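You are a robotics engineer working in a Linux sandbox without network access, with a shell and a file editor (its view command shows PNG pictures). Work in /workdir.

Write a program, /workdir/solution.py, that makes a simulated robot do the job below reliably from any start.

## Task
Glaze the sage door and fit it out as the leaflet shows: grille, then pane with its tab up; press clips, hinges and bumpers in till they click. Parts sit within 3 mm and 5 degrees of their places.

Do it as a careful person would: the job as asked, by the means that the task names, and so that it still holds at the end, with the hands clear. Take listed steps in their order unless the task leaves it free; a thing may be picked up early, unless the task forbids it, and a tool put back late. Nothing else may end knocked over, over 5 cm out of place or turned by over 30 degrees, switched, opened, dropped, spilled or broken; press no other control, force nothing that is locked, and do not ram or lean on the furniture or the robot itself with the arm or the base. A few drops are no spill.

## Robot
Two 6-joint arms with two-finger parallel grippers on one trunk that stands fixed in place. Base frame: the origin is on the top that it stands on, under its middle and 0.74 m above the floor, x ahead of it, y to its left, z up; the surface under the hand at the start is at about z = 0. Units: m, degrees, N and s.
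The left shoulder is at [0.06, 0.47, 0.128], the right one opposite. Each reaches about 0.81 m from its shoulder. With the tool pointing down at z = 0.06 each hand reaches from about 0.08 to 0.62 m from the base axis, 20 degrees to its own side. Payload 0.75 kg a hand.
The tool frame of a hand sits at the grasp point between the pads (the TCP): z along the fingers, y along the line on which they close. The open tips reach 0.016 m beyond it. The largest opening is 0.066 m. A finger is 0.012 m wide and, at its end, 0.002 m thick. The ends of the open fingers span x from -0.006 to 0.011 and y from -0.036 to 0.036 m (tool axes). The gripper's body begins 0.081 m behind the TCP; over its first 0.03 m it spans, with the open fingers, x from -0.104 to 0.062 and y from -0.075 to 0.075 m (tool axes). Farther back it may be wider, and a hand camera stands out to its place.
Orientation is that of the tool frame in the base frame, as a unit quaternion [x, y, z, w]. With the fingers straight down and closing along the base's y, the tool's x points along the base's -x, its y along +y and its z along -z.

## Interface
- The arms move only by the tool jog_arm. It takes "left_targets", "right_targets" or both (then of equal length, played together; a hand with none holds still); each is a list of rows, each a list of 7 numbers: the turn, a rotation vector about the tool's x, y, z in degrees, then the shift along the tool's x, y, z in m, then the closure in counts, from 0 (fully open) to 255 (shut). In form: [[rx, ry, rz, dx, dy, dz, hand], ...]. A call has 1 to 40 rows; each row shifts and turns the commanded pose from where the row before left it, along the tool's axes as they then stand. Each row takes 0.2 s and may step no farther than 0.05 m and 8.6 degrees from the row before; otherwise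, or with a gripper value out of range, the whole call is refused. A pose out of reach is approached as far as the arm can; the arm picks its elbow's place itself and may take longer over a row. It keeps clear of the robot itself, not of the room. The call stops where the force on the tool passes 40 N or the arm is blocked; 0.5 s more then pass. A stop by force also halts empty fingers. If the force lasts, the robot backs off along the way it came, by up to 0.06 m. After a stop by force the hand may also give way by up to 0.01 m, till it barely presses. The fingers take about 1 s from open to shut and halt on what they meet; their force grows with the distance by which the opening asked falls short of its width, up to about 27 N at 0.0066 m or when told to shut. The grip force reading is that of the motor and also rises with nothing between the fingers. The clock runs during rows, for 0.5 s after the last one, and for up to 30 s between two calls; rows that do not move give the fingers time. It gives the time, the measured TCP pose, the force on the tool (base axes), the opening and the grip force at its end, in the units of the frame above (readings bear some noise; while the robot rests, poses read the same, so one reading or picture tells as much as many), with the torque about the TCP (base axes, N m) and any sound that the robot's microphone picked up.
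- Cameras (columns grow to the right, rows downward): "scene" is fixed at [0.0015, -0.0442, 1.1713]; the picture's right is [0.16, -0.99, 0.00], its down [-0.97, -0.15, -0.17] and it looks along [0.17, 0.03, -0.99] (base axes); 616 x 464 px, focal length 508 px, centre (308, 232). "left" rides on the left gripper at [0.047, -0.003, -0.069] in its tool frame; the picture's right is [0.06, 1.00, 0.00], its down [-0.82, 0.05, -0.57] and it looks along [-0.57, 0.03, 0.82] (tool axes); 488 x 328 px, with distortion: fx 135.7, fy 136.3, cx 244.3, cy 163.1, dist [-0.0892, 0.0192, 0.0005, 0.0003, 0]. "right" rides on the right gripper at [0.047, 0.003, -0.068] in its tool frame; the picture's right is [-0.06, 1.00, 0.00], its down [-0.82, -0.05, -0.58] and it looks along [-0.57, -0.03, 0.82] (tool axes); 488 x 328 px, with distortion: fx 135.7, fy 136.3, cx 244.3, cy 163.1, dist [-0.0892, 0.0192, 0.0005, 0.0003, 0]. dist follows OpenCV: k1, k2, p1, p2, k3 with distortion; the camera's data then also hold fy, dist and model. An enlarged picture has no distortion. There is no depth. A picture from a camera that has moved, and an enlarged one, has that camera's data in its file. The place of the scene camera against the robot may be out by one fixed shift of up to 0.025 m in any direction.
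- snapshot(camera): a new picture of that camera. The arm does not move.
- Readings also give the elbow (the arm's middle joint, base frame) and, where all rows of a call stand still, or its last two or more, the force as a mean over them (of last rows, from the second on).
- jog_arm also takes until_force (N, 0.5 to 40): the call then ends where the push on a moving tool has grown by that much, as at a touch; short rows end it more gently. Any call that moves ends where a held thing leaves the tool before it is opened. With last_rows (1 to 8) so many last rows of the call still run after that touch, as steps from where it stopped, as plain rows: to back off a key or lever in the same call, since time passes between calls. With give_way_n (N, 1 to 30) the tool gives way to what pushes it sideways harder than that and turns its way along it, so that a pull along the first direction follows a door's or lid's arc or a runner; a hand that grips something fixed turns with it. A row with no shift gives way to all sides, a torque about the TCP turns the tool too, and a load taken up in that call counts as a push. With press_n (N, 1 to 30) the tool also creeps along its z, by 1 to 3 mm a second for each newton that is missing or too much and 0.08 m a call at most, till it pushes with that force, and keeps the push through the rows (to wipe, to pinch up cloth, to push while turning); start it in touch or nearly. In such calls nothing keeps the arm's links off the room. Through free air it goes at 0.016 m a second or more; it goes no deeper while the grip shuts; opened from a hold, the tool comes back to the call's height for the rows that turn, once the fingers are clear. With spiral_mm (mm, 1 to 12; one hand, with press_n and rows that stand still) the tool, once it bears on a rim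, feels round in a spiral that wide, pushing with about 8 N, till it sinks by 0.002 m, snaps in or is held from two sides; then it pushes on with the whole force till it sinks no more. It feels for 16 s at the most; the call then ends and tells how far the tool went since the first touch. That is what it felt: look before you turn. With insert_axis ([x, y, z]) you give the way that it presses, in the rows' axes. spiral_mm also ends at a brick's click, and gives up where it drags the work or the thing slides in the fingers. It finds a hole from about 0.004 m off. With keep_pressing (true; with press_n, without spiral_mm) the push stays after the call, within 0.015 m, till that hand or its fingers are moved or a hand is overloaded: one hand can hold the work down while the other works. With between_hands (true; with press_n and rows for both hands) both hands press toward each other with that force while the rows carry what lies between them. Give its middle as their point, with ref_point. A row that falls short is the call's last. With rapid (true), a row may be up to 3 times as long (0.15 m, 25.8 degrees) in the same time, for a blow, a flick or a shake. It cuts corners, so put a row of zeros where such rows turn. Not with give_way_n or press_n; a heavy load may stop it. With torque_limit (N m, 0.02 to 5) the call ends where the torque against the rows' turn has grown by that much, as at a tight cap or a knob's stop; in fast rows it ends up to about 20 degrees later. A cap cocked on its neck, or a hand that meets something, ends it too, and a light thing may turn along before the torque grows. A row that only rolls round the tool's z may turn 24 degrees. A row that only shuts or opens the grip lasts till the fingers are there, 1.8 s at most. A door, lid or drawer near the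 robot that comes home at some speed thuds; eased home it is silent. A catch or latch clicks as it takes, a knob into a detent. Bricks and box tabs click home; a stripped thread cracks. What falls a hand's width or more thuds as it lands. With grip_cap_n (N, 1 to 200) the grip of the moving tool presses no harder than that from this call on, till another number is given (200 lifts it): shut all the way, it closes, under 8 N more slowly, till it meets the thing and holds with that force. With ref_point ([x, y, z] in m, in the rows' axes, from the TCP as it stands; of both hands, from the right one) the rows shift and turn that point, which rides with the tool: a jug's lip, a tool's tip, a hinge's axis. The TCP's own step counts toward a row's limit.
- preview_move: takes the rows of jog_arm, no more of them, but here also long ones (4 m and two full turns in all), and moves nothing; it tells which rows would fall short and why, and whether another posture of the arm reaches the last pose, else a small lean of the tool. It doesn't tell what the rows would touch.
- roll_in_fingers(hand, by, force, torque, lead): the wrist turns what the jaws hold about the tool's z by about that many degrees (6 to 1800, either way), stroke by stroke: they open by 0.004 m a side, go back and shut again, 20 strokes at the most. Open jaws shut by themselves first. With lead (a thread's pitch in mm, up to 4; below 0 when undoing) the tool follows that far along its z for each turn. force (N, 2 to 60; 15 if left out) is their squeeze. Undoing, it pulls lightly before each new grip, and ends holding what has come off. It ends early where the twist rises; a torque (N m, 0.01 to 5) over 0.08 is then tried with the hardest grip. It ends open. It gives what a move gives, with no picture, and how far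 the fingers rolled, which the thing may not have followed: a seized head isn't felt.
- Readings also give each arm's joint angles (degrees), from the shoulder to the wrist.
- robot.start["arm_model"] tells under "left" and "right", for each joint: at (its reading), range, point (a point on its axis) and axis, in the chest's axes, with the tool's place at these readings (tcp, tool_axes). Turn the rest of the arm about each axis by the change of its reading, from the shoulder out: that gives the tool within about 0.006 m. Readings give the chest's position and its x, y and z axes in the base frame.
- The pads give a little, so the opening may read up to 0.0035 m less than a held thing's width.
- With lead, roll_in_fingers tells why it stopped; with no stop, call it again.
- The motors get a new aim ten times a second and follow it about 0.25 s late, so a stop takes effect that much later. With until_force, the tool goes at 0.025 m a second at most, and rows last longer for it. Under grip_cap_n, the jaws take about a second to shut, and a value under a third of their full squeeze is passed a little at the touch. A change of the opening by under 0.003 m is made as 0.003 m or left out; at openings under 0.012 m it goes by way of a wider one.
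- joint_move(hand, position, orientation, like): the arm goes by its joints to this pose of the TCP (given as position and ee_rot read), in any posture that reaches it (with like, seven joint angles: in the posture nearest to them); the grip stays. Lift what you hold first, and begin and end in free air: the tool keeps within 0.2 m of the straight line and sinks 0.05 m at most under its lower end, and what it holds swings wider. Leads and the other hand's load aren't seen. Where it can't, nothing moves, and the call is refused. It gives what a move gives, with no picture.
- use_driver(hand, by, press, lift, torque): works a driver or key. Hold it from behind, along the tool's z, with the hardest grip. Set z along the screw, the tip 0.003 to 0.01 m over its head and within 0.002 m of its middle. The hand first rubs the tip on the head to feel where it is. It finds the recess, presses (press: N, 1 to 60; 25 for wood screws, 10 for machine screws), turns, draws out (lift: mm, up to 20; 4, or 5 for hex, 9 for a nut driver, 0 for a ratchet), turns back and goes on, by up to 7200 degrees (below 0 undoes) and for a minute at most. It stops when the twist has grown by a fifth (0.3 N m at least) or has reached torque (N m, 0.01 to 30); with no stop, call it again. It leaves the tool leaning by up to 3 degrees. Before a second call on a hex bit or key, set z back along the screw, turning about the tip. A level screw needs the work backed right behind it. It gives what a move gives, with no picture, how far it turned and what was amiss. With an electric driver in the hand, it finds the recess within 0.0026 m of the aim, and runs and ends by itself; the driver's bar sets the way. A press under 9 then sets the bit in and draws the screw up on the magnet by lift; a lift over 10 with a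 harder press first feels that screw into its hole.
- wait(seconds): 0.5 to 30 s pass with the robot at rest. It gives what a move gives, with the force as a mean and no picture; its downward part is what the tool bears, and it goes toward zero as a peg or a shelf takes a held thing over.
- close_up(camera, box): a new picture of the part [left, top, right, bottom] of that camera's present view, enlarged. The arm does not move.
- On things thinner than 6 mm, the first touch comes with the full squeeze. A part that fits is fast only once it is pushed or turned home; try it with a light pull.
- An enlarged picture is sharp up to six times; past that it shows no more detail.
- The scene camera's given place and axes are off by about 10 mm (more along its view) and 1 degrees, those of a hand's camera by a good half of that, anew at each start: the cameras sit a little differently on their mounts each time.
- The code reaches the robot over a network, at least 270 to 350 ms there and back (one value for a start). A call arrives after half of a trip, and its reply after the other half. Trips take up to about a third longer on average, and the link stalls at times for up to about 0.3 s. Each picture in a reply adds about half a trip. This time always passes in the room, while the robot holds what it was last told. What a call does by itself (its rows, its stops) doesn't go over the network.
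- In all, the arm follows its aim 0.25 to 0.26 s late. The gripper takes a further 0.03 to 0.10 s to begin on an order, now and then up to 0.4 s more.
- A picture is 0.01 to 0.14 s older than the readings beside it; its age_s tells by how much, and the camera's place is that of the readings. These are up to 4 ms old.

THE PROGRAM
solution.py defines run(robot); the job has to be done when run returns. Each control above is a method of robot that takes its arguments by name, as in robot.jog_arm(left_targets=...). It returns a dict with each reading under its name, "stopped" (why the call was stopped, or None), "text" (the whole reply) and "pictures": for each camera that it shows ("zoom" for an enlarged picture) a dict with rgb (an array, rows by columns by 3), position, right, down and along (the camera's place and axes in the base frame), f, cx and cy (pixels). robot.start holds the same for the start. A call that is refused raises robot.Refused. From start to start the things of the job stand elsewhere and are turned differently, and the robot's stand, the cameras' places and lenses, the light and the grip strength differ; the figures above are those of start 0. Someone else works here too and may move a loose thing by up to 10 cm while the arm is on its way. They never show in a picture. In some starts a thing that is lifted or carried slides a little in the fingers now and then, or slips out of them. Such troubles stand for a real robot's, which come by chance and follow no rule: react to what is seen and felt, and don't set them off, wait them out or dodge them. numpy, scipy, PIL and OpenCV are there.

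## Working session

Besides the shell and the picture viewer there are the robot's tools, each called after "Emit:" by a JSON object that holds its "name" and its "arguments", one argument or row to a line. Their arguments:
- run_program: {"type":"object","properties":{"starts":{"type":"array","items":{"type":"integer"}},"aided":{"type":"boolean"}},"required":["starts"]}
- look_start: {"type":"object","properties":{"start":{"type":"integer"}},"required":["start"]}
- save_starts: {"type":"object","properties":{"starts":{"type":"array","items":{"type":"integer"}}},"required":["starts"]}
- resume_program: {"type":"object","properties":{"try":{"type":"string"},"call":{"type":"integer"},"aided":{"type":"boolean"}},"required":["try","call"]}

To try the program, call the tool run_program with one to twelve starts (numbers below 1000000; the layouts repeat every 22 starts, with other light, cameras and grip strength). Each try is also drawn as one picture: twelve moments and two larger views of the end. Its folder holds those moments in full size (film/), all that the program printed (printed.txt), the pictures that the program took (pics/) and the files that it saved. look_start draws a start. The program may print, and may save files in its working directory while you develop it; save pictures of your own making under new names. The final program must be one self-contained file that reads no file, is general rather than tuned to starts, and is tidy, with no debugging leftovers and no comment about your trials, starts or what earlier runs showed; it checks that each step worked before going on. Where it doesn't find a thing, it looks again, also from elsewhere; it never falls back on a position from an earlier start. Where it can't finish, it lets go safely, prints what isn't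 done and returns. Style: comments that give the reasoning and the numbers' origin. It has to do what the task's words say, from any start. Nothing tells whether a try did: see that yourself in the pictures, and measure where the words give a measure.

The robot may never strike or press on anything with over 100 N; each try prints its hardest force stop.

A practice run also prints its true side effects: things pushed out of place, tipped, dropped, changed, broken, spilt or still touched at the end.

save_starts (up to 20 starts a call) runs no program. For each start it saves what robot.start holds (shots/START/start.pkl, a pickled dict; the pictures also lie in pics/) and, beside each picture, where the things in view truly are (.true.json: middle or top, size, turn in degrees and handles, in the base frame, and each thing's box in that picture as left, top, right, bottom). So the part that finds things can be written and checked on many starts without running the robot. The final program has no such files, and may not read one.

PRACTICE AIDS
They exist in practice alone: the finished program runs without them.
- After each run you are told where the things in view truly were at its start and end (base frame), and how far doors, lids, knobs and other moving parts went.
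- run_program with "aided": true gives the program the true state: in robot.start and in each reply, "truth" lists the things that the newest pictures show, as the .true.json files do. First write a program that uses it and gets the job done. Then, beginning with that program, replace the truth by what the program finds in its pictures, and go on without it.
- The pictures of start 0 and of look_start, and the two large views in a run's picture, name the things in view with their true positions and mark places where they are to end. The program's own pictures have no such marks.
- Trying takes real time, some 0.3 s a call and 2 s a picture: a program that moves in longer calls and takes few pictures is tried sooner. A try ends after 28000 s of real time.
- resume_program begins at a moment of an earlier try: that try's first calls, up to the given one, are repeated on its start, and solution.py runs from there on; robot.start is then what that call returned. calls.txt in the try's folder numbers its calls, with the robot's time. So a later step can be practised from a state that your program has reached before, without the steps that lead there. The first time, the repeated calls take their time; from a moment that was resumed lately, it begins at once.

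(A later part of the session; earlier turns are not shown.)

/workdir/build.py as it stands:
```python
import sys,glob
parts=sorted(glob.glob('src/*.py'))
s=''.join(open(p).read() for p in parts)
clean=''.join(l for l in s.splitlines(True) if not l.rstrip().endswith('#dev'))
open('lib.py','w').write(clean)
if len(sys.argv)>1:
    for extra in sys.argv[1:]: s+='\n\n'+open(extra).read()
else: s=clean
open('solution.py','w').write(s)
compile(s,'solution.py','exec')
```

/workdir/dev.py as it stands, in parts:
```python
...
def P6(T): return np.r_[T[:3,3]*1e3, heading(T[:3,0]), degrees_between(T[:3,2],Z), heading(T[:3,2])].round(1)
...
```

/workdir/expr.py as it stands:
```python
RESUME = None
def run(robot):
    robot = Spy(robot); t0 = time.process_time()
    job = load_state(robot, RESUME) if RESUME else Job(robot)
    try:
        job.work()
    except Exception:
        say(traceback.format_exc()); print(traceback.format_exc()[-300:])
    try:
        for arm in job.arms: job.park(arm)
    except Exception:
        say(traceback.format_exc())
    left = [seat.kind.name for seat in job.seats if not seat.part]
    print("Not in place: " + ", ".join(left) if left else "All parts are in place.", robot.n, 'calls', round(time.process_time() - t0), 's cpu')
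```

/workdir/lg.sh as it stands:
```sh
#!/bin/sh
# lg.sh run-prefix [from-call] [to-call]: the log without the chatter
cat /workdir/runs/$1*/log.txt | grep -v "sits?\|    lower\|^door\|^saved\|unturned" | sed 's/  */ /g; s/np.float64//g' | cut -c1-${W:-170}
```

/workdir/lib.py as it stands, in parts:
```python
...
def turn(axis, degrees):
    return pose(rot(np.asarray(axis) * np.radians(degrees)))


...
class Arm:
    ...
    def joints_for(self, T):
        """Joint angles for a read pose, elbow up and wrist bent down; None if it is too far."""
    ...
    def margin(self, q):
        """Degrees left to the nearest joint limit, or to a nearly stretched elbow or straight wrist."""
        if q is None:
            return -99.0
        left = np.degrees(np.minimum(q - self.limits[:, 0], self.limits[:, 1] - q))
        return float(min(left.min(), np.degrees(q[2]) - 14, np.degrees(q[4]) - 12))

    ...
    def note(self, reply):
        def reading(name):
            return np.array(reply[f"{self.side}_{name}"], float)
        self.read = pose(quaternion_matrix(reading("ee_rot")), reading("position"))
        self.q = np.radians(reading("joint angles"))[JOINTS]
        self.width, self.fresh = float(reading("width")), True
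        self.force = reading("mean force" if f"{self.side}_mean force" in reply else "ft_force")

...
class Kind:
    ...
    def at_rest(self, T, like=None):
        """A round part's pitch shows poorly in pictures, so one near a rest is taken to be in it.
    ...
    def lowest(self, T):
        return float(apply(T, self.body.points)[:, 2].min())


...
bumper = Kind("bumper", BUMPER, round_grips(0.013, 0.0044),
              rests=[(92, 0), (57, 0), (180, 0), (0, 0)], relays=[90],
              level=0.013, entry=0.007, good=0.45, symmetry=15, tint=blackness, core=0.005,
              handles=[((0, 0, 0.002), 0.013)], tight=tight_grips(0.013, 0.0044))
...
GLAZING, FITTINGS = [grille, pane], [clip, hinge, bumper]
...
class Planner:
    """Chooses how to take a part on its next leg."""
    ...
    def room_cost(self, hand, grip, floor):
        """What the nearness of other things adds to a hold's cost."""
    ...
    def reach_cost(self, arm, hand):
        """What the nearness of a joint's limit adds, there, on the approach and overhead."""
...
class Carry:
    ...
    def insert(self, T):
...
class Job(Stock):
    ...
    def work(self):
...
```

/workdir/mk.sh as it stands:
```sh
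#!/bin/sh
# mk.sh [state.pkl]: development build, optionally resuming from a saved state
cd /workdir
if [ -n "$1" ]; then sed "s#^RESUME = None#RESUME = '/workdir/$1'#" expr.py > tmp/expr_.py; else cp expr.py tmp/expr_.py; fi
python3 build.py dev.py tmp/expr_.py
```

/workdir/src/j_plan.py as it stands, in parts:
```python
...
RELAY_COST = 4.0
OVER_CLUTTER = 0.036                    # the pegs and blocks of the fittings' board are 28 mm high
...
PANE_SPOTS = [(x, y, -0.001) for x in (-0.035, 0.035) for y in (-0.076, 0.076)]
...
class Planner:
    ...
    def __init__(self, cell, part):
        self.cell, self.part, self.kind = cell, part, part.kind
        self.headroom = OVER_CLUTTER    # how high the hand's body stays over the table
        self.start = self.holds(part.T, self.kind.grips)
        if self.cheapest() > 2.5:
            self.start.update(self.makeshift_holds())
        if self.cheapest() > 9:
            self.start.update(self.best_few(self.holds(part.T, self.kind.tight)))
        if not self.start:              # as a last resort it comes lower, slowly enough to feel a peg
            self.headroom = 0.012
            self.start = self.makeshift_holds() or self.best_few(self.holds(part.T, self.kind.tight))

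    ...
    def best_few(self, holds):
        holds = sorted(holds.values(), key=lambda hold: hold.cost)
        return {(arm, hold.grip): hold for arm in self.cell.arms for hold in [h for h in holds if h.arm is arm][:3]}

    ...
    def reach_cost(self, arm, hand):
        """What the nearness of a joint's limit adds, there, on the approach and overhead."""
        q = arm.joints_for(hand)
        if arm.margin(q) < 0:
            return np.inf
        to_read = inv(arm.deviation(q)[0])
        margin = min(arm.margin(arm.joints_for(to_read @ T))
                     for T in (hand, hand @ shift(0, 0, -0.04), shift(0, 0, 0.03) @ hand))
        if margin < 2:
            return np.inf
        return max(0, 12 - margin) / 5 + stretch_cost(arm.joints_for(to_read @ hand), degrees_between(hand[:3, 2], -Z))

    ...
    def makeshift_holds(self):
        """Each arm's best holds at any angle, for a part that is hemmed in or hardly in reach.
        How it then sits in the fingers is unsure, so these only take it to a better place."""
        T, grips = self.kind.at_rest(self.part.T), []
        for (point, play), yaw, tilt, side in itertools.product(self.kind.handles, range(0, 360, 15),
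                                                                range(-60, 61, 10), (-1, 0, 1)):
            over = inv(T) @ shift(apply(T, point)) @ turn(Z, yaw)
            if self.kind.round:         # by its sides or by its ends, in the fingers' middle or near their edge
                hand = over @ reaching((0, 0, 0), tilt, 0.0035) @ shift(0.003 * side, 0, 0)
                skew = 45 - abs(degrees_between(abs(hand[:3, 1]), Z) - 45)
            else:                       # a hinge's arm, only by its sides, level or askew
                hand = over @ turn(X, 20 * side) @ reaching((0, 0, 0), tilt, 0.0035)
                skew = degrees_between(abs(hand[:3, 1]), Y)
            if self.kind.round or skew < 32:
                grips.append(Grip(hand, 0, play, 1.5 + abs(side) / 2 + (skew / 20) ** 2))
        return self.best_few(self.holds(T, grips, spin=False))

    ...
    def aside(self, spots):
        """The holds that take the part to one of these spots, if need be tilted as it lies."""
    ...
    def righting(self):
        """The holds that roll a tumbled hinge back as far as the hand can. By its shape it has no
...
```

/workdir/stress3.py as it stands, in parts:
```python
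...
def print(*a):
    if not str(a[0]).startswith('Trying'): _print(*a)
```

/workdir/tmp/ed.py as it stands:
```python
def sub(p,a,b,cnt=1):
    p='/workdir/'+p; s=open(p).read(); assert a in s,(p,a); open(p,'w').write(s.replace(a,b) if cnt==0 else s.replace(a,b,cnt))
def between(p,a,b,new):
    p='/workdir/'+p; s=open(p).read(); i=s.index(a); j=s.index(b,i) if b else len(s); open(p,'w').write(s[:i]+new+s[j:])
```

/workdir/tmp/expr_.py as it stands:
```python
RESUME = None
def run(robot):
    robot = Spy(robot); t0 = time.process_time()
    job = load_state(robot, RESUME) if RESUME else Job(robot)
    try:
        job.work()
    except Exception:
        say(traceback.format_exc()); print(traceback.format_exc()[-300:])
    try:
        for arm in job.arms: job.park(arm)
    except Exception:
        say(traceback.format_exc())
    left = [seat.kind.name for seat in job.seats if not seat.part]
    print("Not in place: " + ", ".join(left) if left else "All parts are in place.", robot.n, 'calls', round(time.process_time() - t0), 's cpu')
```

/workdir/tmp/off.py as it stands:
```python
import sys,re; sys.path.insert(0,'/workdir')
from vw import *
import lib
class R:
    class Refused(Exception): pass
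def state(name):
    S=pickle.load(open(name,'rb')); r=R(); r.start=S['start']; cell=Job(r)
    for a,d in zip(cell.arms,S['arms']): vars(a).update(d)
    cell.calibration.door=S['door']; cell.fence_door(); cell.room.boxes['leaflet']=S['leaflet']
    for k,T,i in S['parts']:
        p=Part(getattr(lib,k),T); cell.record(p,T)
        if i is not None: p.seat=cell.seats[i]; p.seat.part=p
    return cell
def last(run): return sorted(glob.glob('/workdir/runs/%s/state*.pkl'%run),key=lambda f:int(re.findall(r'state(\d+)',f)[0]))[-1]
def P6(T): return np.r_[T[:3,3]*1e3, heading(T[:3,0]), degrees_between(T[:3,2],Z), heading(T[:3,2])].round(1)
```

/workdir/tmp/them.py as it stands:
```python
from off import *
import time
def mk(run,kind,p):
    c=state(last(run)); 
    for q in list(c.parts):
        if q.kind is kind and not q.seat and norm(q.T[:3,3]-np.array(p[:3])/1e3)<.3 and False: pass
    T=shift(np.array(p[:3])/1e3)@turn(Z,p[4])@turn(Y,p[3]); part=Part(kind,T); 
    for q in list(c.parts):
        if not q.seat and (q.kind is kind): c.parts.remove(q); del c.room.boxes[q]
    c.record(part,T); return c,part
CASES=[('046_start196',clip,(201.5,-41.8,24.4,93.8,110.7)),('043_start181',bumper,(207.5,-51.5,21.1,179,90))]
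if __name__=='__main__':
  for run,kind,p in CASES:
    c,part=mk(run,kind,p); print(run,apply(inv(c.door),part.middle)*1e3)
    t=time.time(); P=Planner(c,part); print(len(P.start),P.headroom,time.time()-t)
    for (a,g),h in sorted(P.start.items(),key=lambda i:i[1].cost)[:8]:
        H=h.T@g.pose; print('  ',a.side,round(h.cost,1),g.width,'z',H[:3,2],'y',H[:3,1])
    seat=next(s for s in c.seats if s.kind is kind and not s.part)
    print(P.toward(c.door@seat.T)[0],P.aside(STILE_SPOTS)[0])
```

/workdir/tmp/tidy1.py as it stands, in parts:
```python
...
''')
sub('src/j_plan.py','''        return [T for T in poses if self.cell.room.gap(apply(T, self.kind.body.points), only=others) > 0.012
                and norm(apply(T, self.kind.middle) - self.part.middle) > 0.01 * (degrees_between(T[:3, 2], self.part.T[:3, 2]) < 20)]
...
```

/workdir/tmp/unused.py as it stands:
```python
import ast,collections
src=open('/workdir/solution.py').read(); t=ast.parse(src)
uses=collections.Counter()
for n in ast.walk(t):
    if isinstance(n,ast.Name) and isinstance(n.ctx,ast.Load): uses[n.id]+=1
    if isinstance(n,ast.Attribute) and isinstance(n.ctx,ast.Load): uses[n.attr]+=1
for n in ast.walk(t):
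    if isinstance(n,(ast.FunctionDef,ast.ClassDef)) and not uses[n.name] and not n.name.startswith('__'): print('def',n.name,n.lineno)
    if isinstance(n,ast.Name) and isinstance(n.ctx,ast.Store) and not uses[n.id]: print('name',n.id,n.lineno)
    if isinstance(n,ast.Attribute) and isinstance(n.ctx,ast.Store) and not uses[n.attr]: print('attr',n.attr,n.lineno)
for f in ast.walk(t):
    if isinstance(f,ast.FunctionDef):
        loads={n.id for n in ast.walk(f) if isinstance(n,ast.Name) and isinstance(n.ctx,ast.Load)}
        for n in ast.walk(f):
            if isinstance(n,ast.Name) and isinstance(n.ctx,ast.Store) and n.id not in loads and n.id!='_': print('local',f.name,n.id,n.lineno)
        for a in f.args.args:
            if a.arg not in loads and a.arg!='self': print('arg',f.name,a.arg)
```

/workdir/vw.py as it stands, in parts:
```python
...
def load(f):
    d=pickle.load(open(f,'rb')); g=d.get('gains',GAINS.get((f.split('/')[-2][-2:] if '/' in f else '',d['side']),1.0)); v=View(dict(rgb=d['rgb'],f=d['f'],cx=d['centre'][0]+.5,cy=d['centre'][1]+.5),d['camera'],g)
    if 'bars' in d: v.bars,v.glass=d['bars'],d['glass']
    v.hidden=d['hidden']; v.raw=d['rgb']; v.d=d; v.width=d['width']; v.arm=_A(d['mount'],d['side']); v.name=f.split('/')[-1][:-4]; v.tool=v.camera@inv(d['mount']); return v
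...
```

```bash
cd /workdir/tmp; cat > them2.py <<'E'
from them import *
c,part=mk(*CASES[1]); P=Planner.__new__(Planner); P.cell,P.part,P.kind,P.headroom=c,part,bumper,.036
T=bumper.at_rest(part.T); floor=bumper.lowest(T); print(floor,P6(c.door))
rows=[]
for g in bumper.tight:
    for d in range(0,360,15):
        H=T@turn(Z,d)@g.pose
        if H[2,2]>-.5 or abs(H[2,1])>.5: continue
        r=P.room_cost(H,g,floor)
        if r<np.inf:
            rows.append((max(a.margin(a.joints_for(H)) for a in c.arms),r,H[:3,2],H[:3,0],g.opening,[a.joints_for(H) is not None and np.degrees(a.joints_for(H)).round() for a in c.arms][1],P.reach_cost(c.right,H)))
rows.sort(key=lambda r:-r[0])
print(len(rows))
for r in rows[:8]: print(r)
E
python3 them2.py
```

```text
0.01264002520001642 [334.5  93.9  50.   -0.2   0.    0. ]
106
(2.7991701163669584, 2.3810155549333887, array([ 0.09,  0.  , -1.  ]), array([1.  , 0.  , 0.09]), 0.018, array([  74.,   24.,   96.,   -6.,   59., -103.]), inf)
(2.793677333661879, 1.49838683465761, array([ 0.09,  0.  , -1.  ]), array([1.  , 0.  , 0.09]), 0.0094, array([  74.,   23.,   95.,   -6.,   60., -104.]), inf)
(0.840017815743947, 2.3306109202223784, array([ 0.17,  0.  , -0.98]), array([0.98, 0.  , 0.17]), 0.018, array([ 76.,  24.,  97., -12.,  57., -98.]), inf)
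(0.8288669123347506, 2.168351937255922, array([ 0.17,  0.  , -0.98]), array([0.98, 0.  , 0.17]), 0.0094, array([ 76.,  23.,  97., -11.,  59., -99.]), inf)
(0.4487713600810256, 0.0, array([ 0.17,  0.  , -0.98]), array([0.98, 0.  , 0.17]), 0.0094, array([ 76.,  23.,  97., -11.,  58., -98.]), inf)
(-1.0049791729548812, 0.72122761566856, array([ 0.26,  0.  , -0.97]), array([-0.97,  0.  , -0.26]), 0.0094, array([ 78.,  22.,  98., -17.,  58.,  86.]), inf)
(-1.1711019548863861, 1.7414766281382021, array([ 0.25,  0.07, -0.97]), array([0.93, 0.25, 0.26]), 0.0094, array([  78.,   20.,  102.,  -17.,   52., -108.]), inf)
(-1.5044043838056171, 0.8564576265872841, array([ 0.26,  0.  , -0.97]), array([0.97, 0.  , 0.26]), 0.018, array([ 78.,  23.,  99., -18.,  56., -92.]), inf)
```

```bash
cd /workdir && python3 - <<'E'
import sys; sys.path.insert(0,'tmp')
from ed import *
sub('src/j_plan.py','''        self.headroom = OVER_CLUTTER    # how high the hand's body stays over the table
''','''        self.headroom = OVER_CLUTTER    # how high the hand's body stays over the table
        self.slack = 2.0                # how many degrees the joints stay from their limits
''')
sub('src/j_plan.py','self.headroom = 0.012\n','self.headroom, self.slack = 0.012, 0.5\n')
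sub('src/j_plan.py','if margin < 2:','if margin < self.slack:')
sub('expr.py','''    try:
        job.work()''','''    if RESUME and LATER:
        for a in job.arms: a.note(robot.r.start); a.command, a.doubt, a.load = a.read, 9.0, a.load[:0]
        job.strayed.update(FITTINGS)
    try:
        job.work()''')
sub('expr.py','RESUME = None','RESUME = None\nLATER = True')
E
head -5 expr.py; ls runs/046_start196/state*; tail -2 runs/046_start196/calls.txt | cut -c1-150; ./mk.sh runs/046_start196/state308.pkl; cd tmp; sed -i 's/^  for run,kind,p in CASES:/  for run,kind,p in CASES[1:]:/' them.py; python3 them.py
```

```text
RESUME = None
LATER = True
def run(robot):
    robot = Spy(robot); t0 = time.process_time()
    job = load_state(robot, RESUME) if RESUME else Job(robot)
runs/046_start196/state157.pkl
runs/046_start196/state184.pkl
runs/046_start196/state212.pkl
runs/046_start196/state249.pkl
runs/046_start196/state277.pkl
runs/046_start196/state308.pkl
runs/046_start196/state55.pkl
443 1149.2 s jog_arm
444 1155.2 s jog_arm
043_start181 [-126.61 -145.75  -29.75]
2 0.012 12.995608568191528
   right 8.0 0 z [ 0.09  0.   -1.  ] y [ 0. -1.  0.]
   right 8.9 0 z [ 0.09  0.   -1.  ] y [ 0. -1.  0.]
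26.549865735827026 17.026523834483196
```

Emit:
{"name": "resume_program", "arguments": {
  "try": "046_start196",
  "call": 444
}}

```text
start 196: the program ran to its end; ended at 1793 s after 269 calls; force stops 0; side effects: none; picture: runs/047_start196/film.png
truly, at the start (base frame, m): glazing grille middle [0.364, 0.23, 0.025], turned -4.0 degrees; acrylic pane middle [0.376, 0.406, 0.036], turned -4.0 degrees; glazing clip middle [0.469, -0.417, 0.009], turned -41.0 degrees; glazing clip middle [0.423, -0.316, 0.009], turned -5.0 degrees; glazing clip middle [0.151, -0.583, 0.009], turned 84.0 degrees; glazing clip middle [0.455, -0.469, 0.009], turned 0.0 degrees; press-in hinge middle [0.052, -0.171, 0.014], turned 97.0 degrees; press-in hinge middle [0.3, -0.467, 0.023], turned 144.0 degrees; stem bumper middle [0.228, -0.592, 0.006], turned 79.0 degrees; fittings board middle [0.315, -0.44, 0.014], turned -90.0 degrees; glazing rest middle [0.37, 0.318, 0.011], turned -94.0 degrees
truly, at the end (base frame, m): glazing grille middle [0.336, -0.106, 0.041], turned 90.0 degrees; acrylic pane middle [0.336, -0.106, 0.06], turned 90.0 degrees; glazing clip middle [0.415, -0.106, 0.05], turned -41.0 degrees; glazing clip middle [0.256, -0.106, 0.05], turned -147.0 degrees; glazing clip middle [0.335, -0.23, 0.05], turned 129.0 degrees; glazing clip middle [0.335, 0.019, 0.05], turned -105.0 degrees; press-in hinge middle [0.456, -0.206, 0.057], turned -90.0 degrees; press-in hinge middle [0.456, -0.006, 0.057], turned -90.0 degrees; stem bumper middle [0.232, -0.254, 0.051], turned -38.0 degrees; fittings board middle [0.315, -0.44, 0.014], turned -90.0 degrees; glazing rest middle [0.37, 0.318, 0.011], turned -94.0 degrees; sage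 door middle [0.335, -0.106, 0.04], turned -90.0 degrees
Trying again, as the clip isn't where it was.
All parts are in place. 577 calls 82 s cpu
```

```bash
cd /workdir; W=170 ./lg.sh 047_start196 | grep "LEG\|TROUBLE\|examined clip\|gripped\|round it" | head -12; grep -n "GIVEN\|saved" runs/043_start181/log.txt | tail -4; tail -1 runs/043_start181/calls.txt; grep -n " 71[0-4] \|^71[0-4] " runs/043_start181/calls.txt
```

```text
LEG clip right 308 costs 1.000 1.381 [ 421.5 -319.4 8.6 -75. 180. 0. ] tilts [40, 47] w 0.024 to [ 298.8 -184.2 61.2 89.9 93. 89.9] False
TROUBLE 310 the clip isn't where it was
 examined clip [((0.6), (0.57)), ((0.58), (0.6))] [ 201.5 -41.6 23.6 -144.4 94.1 110.7]
LEG clip right 342 costs 6.061 3.084 [201.5 -41.6 23.5 21.5 93. 110.7] tilts [6, 6] w 0 to [299.1 -32.2 61.2 0.7 93. 89.9] False
 round it 350 [-0.5 0.44 -0.35 -0.25 -0.12 0.34] [-1.7 -2.9 -0.3]
 gripped 351 7.800 [ 0.05 0.13 -0.53 -0.05 0.03 0.34]
 examined clip [((0.69), (0.65)), ((0.66), (0.69))] [ 300.5 -31.4 60.8 -157.9 93.8 90. ]
LEG clip left 361 costs 1.440 1.266 [300.5 -31.4 60.8 -90. 93. 90. ] tilts [48, 45] w 0.024 to [ 254.4 -108. 50. -120. 0. 0. ] True
 round it 370 [-1.82 -0.78 0.59 0.03 -0.37 -0.46] [-0.2 2.3 0. ]
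 round it 372 [ 0.59 -1.27 0.54 0.16 -0.12 -0.14] [ 0.7 -2.2 -0.8]
 gripped 373 22.000 [ 1.87 -0.91 0.36 0.18 0.34 0.05]
LEG hinge right 401 costs 0.012 0.836 [ 311.7 -450.3 24.1 -126.2 21.8 -128.6] tilts [3, 25] w 0.016 to [431.6 -8.3 50. -0.1 0. 0. ] True
423:saved state527.pkl
472:saved state580.pkl
615:GIVEN UP bumper fitting a bumper fails again and again
616:saved state711.pkl
713 1858.9 s jog_arm
710:710 1850.9 s jog_arm
711:711 1851.3 s close_up
712:712 1853.8 s jog_arm
713:713 1858.9 s jog_arm
```

```bash
cd /workdir; ./mk.sh runs/043_start181/state711.pkl
```

```text
(no output)
```

Emit:
{"name": "resume_program", "arguments": {
  "try": "043_start181",
  "call": 713
}}

```text
start 181: the program ran to its end; ended at 2073 s after 75 calls; force stops 0; side effects: none; picture: runs/048_start181/film.png
truly, at the start (base frame, m): glazing grille middle [0.355, 0.447, 0.025], turned 25.0 degrees; acrylic pane middle [0.28, 0.606, 0.036], turned 25.0 degrees; glazing clip middle [0.137, -0.048, 0.009], turned 48.0 degrees; glazing clip middle [0.133, -0.272, 0.009], turned 83.0 degrees; glazing clip middle [0.127, -0.317, 0.009], turned 31.0 degrees; glazing clip middle [0.117, -0.203, 0.009], turned 65.0 degrees; press-in hinge middle [0.468, -0.181, 0.015], turned -141.0 degrees; press-in hinge middle [0.258, -0.384, 0.016], turned -86.0 degrees; stem bumper middle [0.314, -0.351, 0.015], turned 89.0 degrees; sage door middle [0.335, 0.095, 0.04], turned -90.0 degrees; fittings board middle [0.318, -0.256, 0.014], turned -84.0 degrees; leaflet middle [0.642, -0.013, 0.133], turned -88.0 degrees
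truly, at the end (base frame, m): glazing grille middle [0.335, 0.094, 0.041], turned 90.0 degrees; acrylic pane middle [0.335, 0.094, 0.06], turned 90.0 degrees; glazing clip middle [0.414, 0.094, 0.05], turned -27.0 degrees; glazing clip middle [0.255, 0.094, 0.05], turned 57.0 degrees; glazing clip middle [0.334, -0.03, 0.05], turned -164.0 degrees; glazing clip middle [0.335, 0.219, 0.05], turned -86.0 degrees; press-in hinge middle [0.456, 0.194, 0.057], turned -90.0 degrees; press-in hinge middle [0.455, -0.006, 0.057], turned -90.0 degrees; stem bumper middle [0.232, 0.242, 0.051], turned 127.0 degrees; stem bumper middle [0.231, -0.054, 0.051], turned 51.0 degrees; glazing rest middle [0.318, 0.527, 0.011], turned -65.0 degrees; fittings board middle [0.318, -0.256, 0.014], turned -84.0 degrees; sage door middle [0.335, 0.094, 0.04], turned -90.0 degrees
All parts are in place. 786 calls 42 s cpu
```

```bash
cd /workdir; python3 build.py; awk 'length>120{print FILENAME": "FNR}' solution.py; python3 tmp/unused.py; python3 -m pyflakes solution.py 2>&1 | head; grep -n "say(\|keep(\|#dev" solution.py | head; wc -l solution.py; sed -n '/^class Planner/,/def room_cost/p;/def aside(self, spots/,/def righting/p;/    def toward/,/^# ----/p' solution.py; sed -i 's/^LATER = True/LATER = False/' expr.py; ./mk.sh
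```

```text
def run 2209
name _ 1135
name _ 256
name _ 865
name _ 1015
name _ 1089
name _ 1158
name _ 1223
name _ 2060
name _ 962
name _ 426
name _ 1086
name _ 1411
name _ 1801
name _ 1824
name _ 1818
arg door_face eye
python3.13: No module named pyflakes
2221 solution.py
class Planner:
    """Chooses how to take a part on its next leg."""

    def __init__(self, cell, part):
        self.cell, self.part, self.kind = cell, part, part.kind
        self.headroom = OVER_CLUTTER    # how high the hand's body stays over the table
        self.slack = 2.0                # how many degrees the joints stay from their limits
        self.start = self.holds(part.T, self.kind.grips)
        if self.cheapest() > 2.5:
            self.start.update(self.makeshift_holds())
        if self.cheapest() > 9:
            self.start.update(self.best_few(self.holds(part.T, self.kind.tight)))
        if not self.start:              # as a last resort it comes lower, slowly enough to feel a peg
            self.headroom, self.slack = 0.012, 0.5
            self.start = self.makeshift_holds() or self.best_few(self.holds(part.T, self.kind.tight))

    def cheapest(self):
        return min((hold.cost for hold in self.start.values()), default=np.inf)

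    def best_few(self, holds):
        holds = sorted(holds.values(), key=lambda hold: hold.cost)
        return {(arm, hold.grip): hold for arm in self.cell.arms for hold in [h for h in holds if h.arm is arm][:3]}

    def room_cost(self, hand, grip, floor):
    def aside(self, spots):
        """The holds that take the part to one of these spots, if need be tilted as it lies."""
        grips, best = {grip for _, grip in self.start}, leg({}, {})
        as_it_lies = degrees_between(self.kind.at_rest(self.part.T)[:3, 2], Z)
        for pitches, extra in ((None, 0), ([as_it_lies], RELAY_COST)):
            for T in self.relays(spots, pitches=pitches):
                cost, *pair = leg(self.start, self.holds(T, grips))
                best = min(best, (cost + extra, *pair), key=lambda item: item[0])
        return best

    def righting(self):
    def toward(self, T):
        """The first leg of the best way to the seat at T, and whether it ends there."""
        goal, makeshift = self.holds(T, self.kind.grips), [grip for _, grip in self.start if grip.makeshift]
        best = (*leg(self.start, goal), True)
        if self.start and best[0] > RELAY_COST + 1:
            poses = self.relays(PANE_SPOTS + STILE_SPOTS * self.kind.round)
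            relays = [self.holds(R, self.kind.grips) for R in poses]
            direct = [leg(relay, goal)[0] for relay in relays]
            for R, relay, rest in zip(poses, relays, direct):
                rest = min(rest, *[leg(relay, other)[0] + RELAY_COST + more for other, more in zip(relays, direct)])
                cost, *pair = leg(self.start, {**relay, **self.holds(R, makeshift)})
                best = min(best, (cost + RELAY_COST + rest, *pair, False), key=lambda item: item[0])
        if self.kind in FITTINGS and best[0] > (3 * RELAY_COST if self.kind is hinge else 5 * RELAY_COST):
            cost, *pair = self.righting() if self.kind is hinge else self.aside(PANE_SPOTS)
            best = min(best, (cost + 2.5 * RELAY_COST, *pair, False), key=lambda item: item[0])
        return best


# ---------------------------------------------------------------- handling a part
```

```bash
cd /workdir && python3 - <<'E'
import sys; sys.path.insert(0,'tmp')
from ed import *
between('src/j_plan.py','        if self.kind in FITTINGS and best[0] > (3',None,'''        if (best[0] > 3 * RELAY_COST and self.kind is hinge) or (best[0] == np.inf and self.kind.round):
            cost, *pair = self.righting() if self.kind is hinge else self.aside(PANE_SPOTS)
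            best = min(best, (cost + 2.5 * RELAY_COST, *pair, False), key=lambda item: item[0])
        return best
''')
sub('src/j_plan.py','''    def best_few(self, holds):
''','''    def best_few(self, holds):
        """Each arm's three best holds, as trying them all at each relay would take minutes."""
''')
sub('src/j_plan.py','''"""Each arm's best holds at any angle,''','''"""The best holds at any angle,''')
E
./mk.sh; cd tmp; sed -i 's/^  for run,kind,p in CASES\[1:\]:/  for run,kind,p in CASES:/' them.py; python3 them.py | tail -12; cd ..; grep -n "^RESUME\|^LATER" solution.py
```

```text
   right 6.1 0 z [ 0.02 -0.05 -1.  ] y [ 0.1  -0.99  0.05]
   right 6.1 0 z [ 0.1  -0.02 -0.99] y [ 0.35 -0.93  0.05]
   right 6.6 0 z [ 0.1  -0.02 -0.99] y [ 0.35 -0.93  0.05]
   left 8.0 0 z [-0.07 -0.06 -1.  ] y [ 0.1  -0.99  0.05]
   left 8.0 0 z [-0.07 -0.06 -1.  ] y [ 0.1  -0.99  0.05]
   left 8.7 0 z [-0.06 -0.08 -0.99] y [ 0.35 -0.93  0.05]
15.871902673109982 9.213109719438663
043_start181 [-126.61 -145.75  -29.75]
2 0.012 12.762508392333984
   right 8.0 0 z [ 0.09  0.   -1.  ] y [ 0. -1.  0.]
   right 8.9 0 z [ 0.09  0.   -1.  ] y [ 0. -1.  0.]
26.549865735827026 17.026523834483196
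2308:RESUME = None
2309:LATER = False
```

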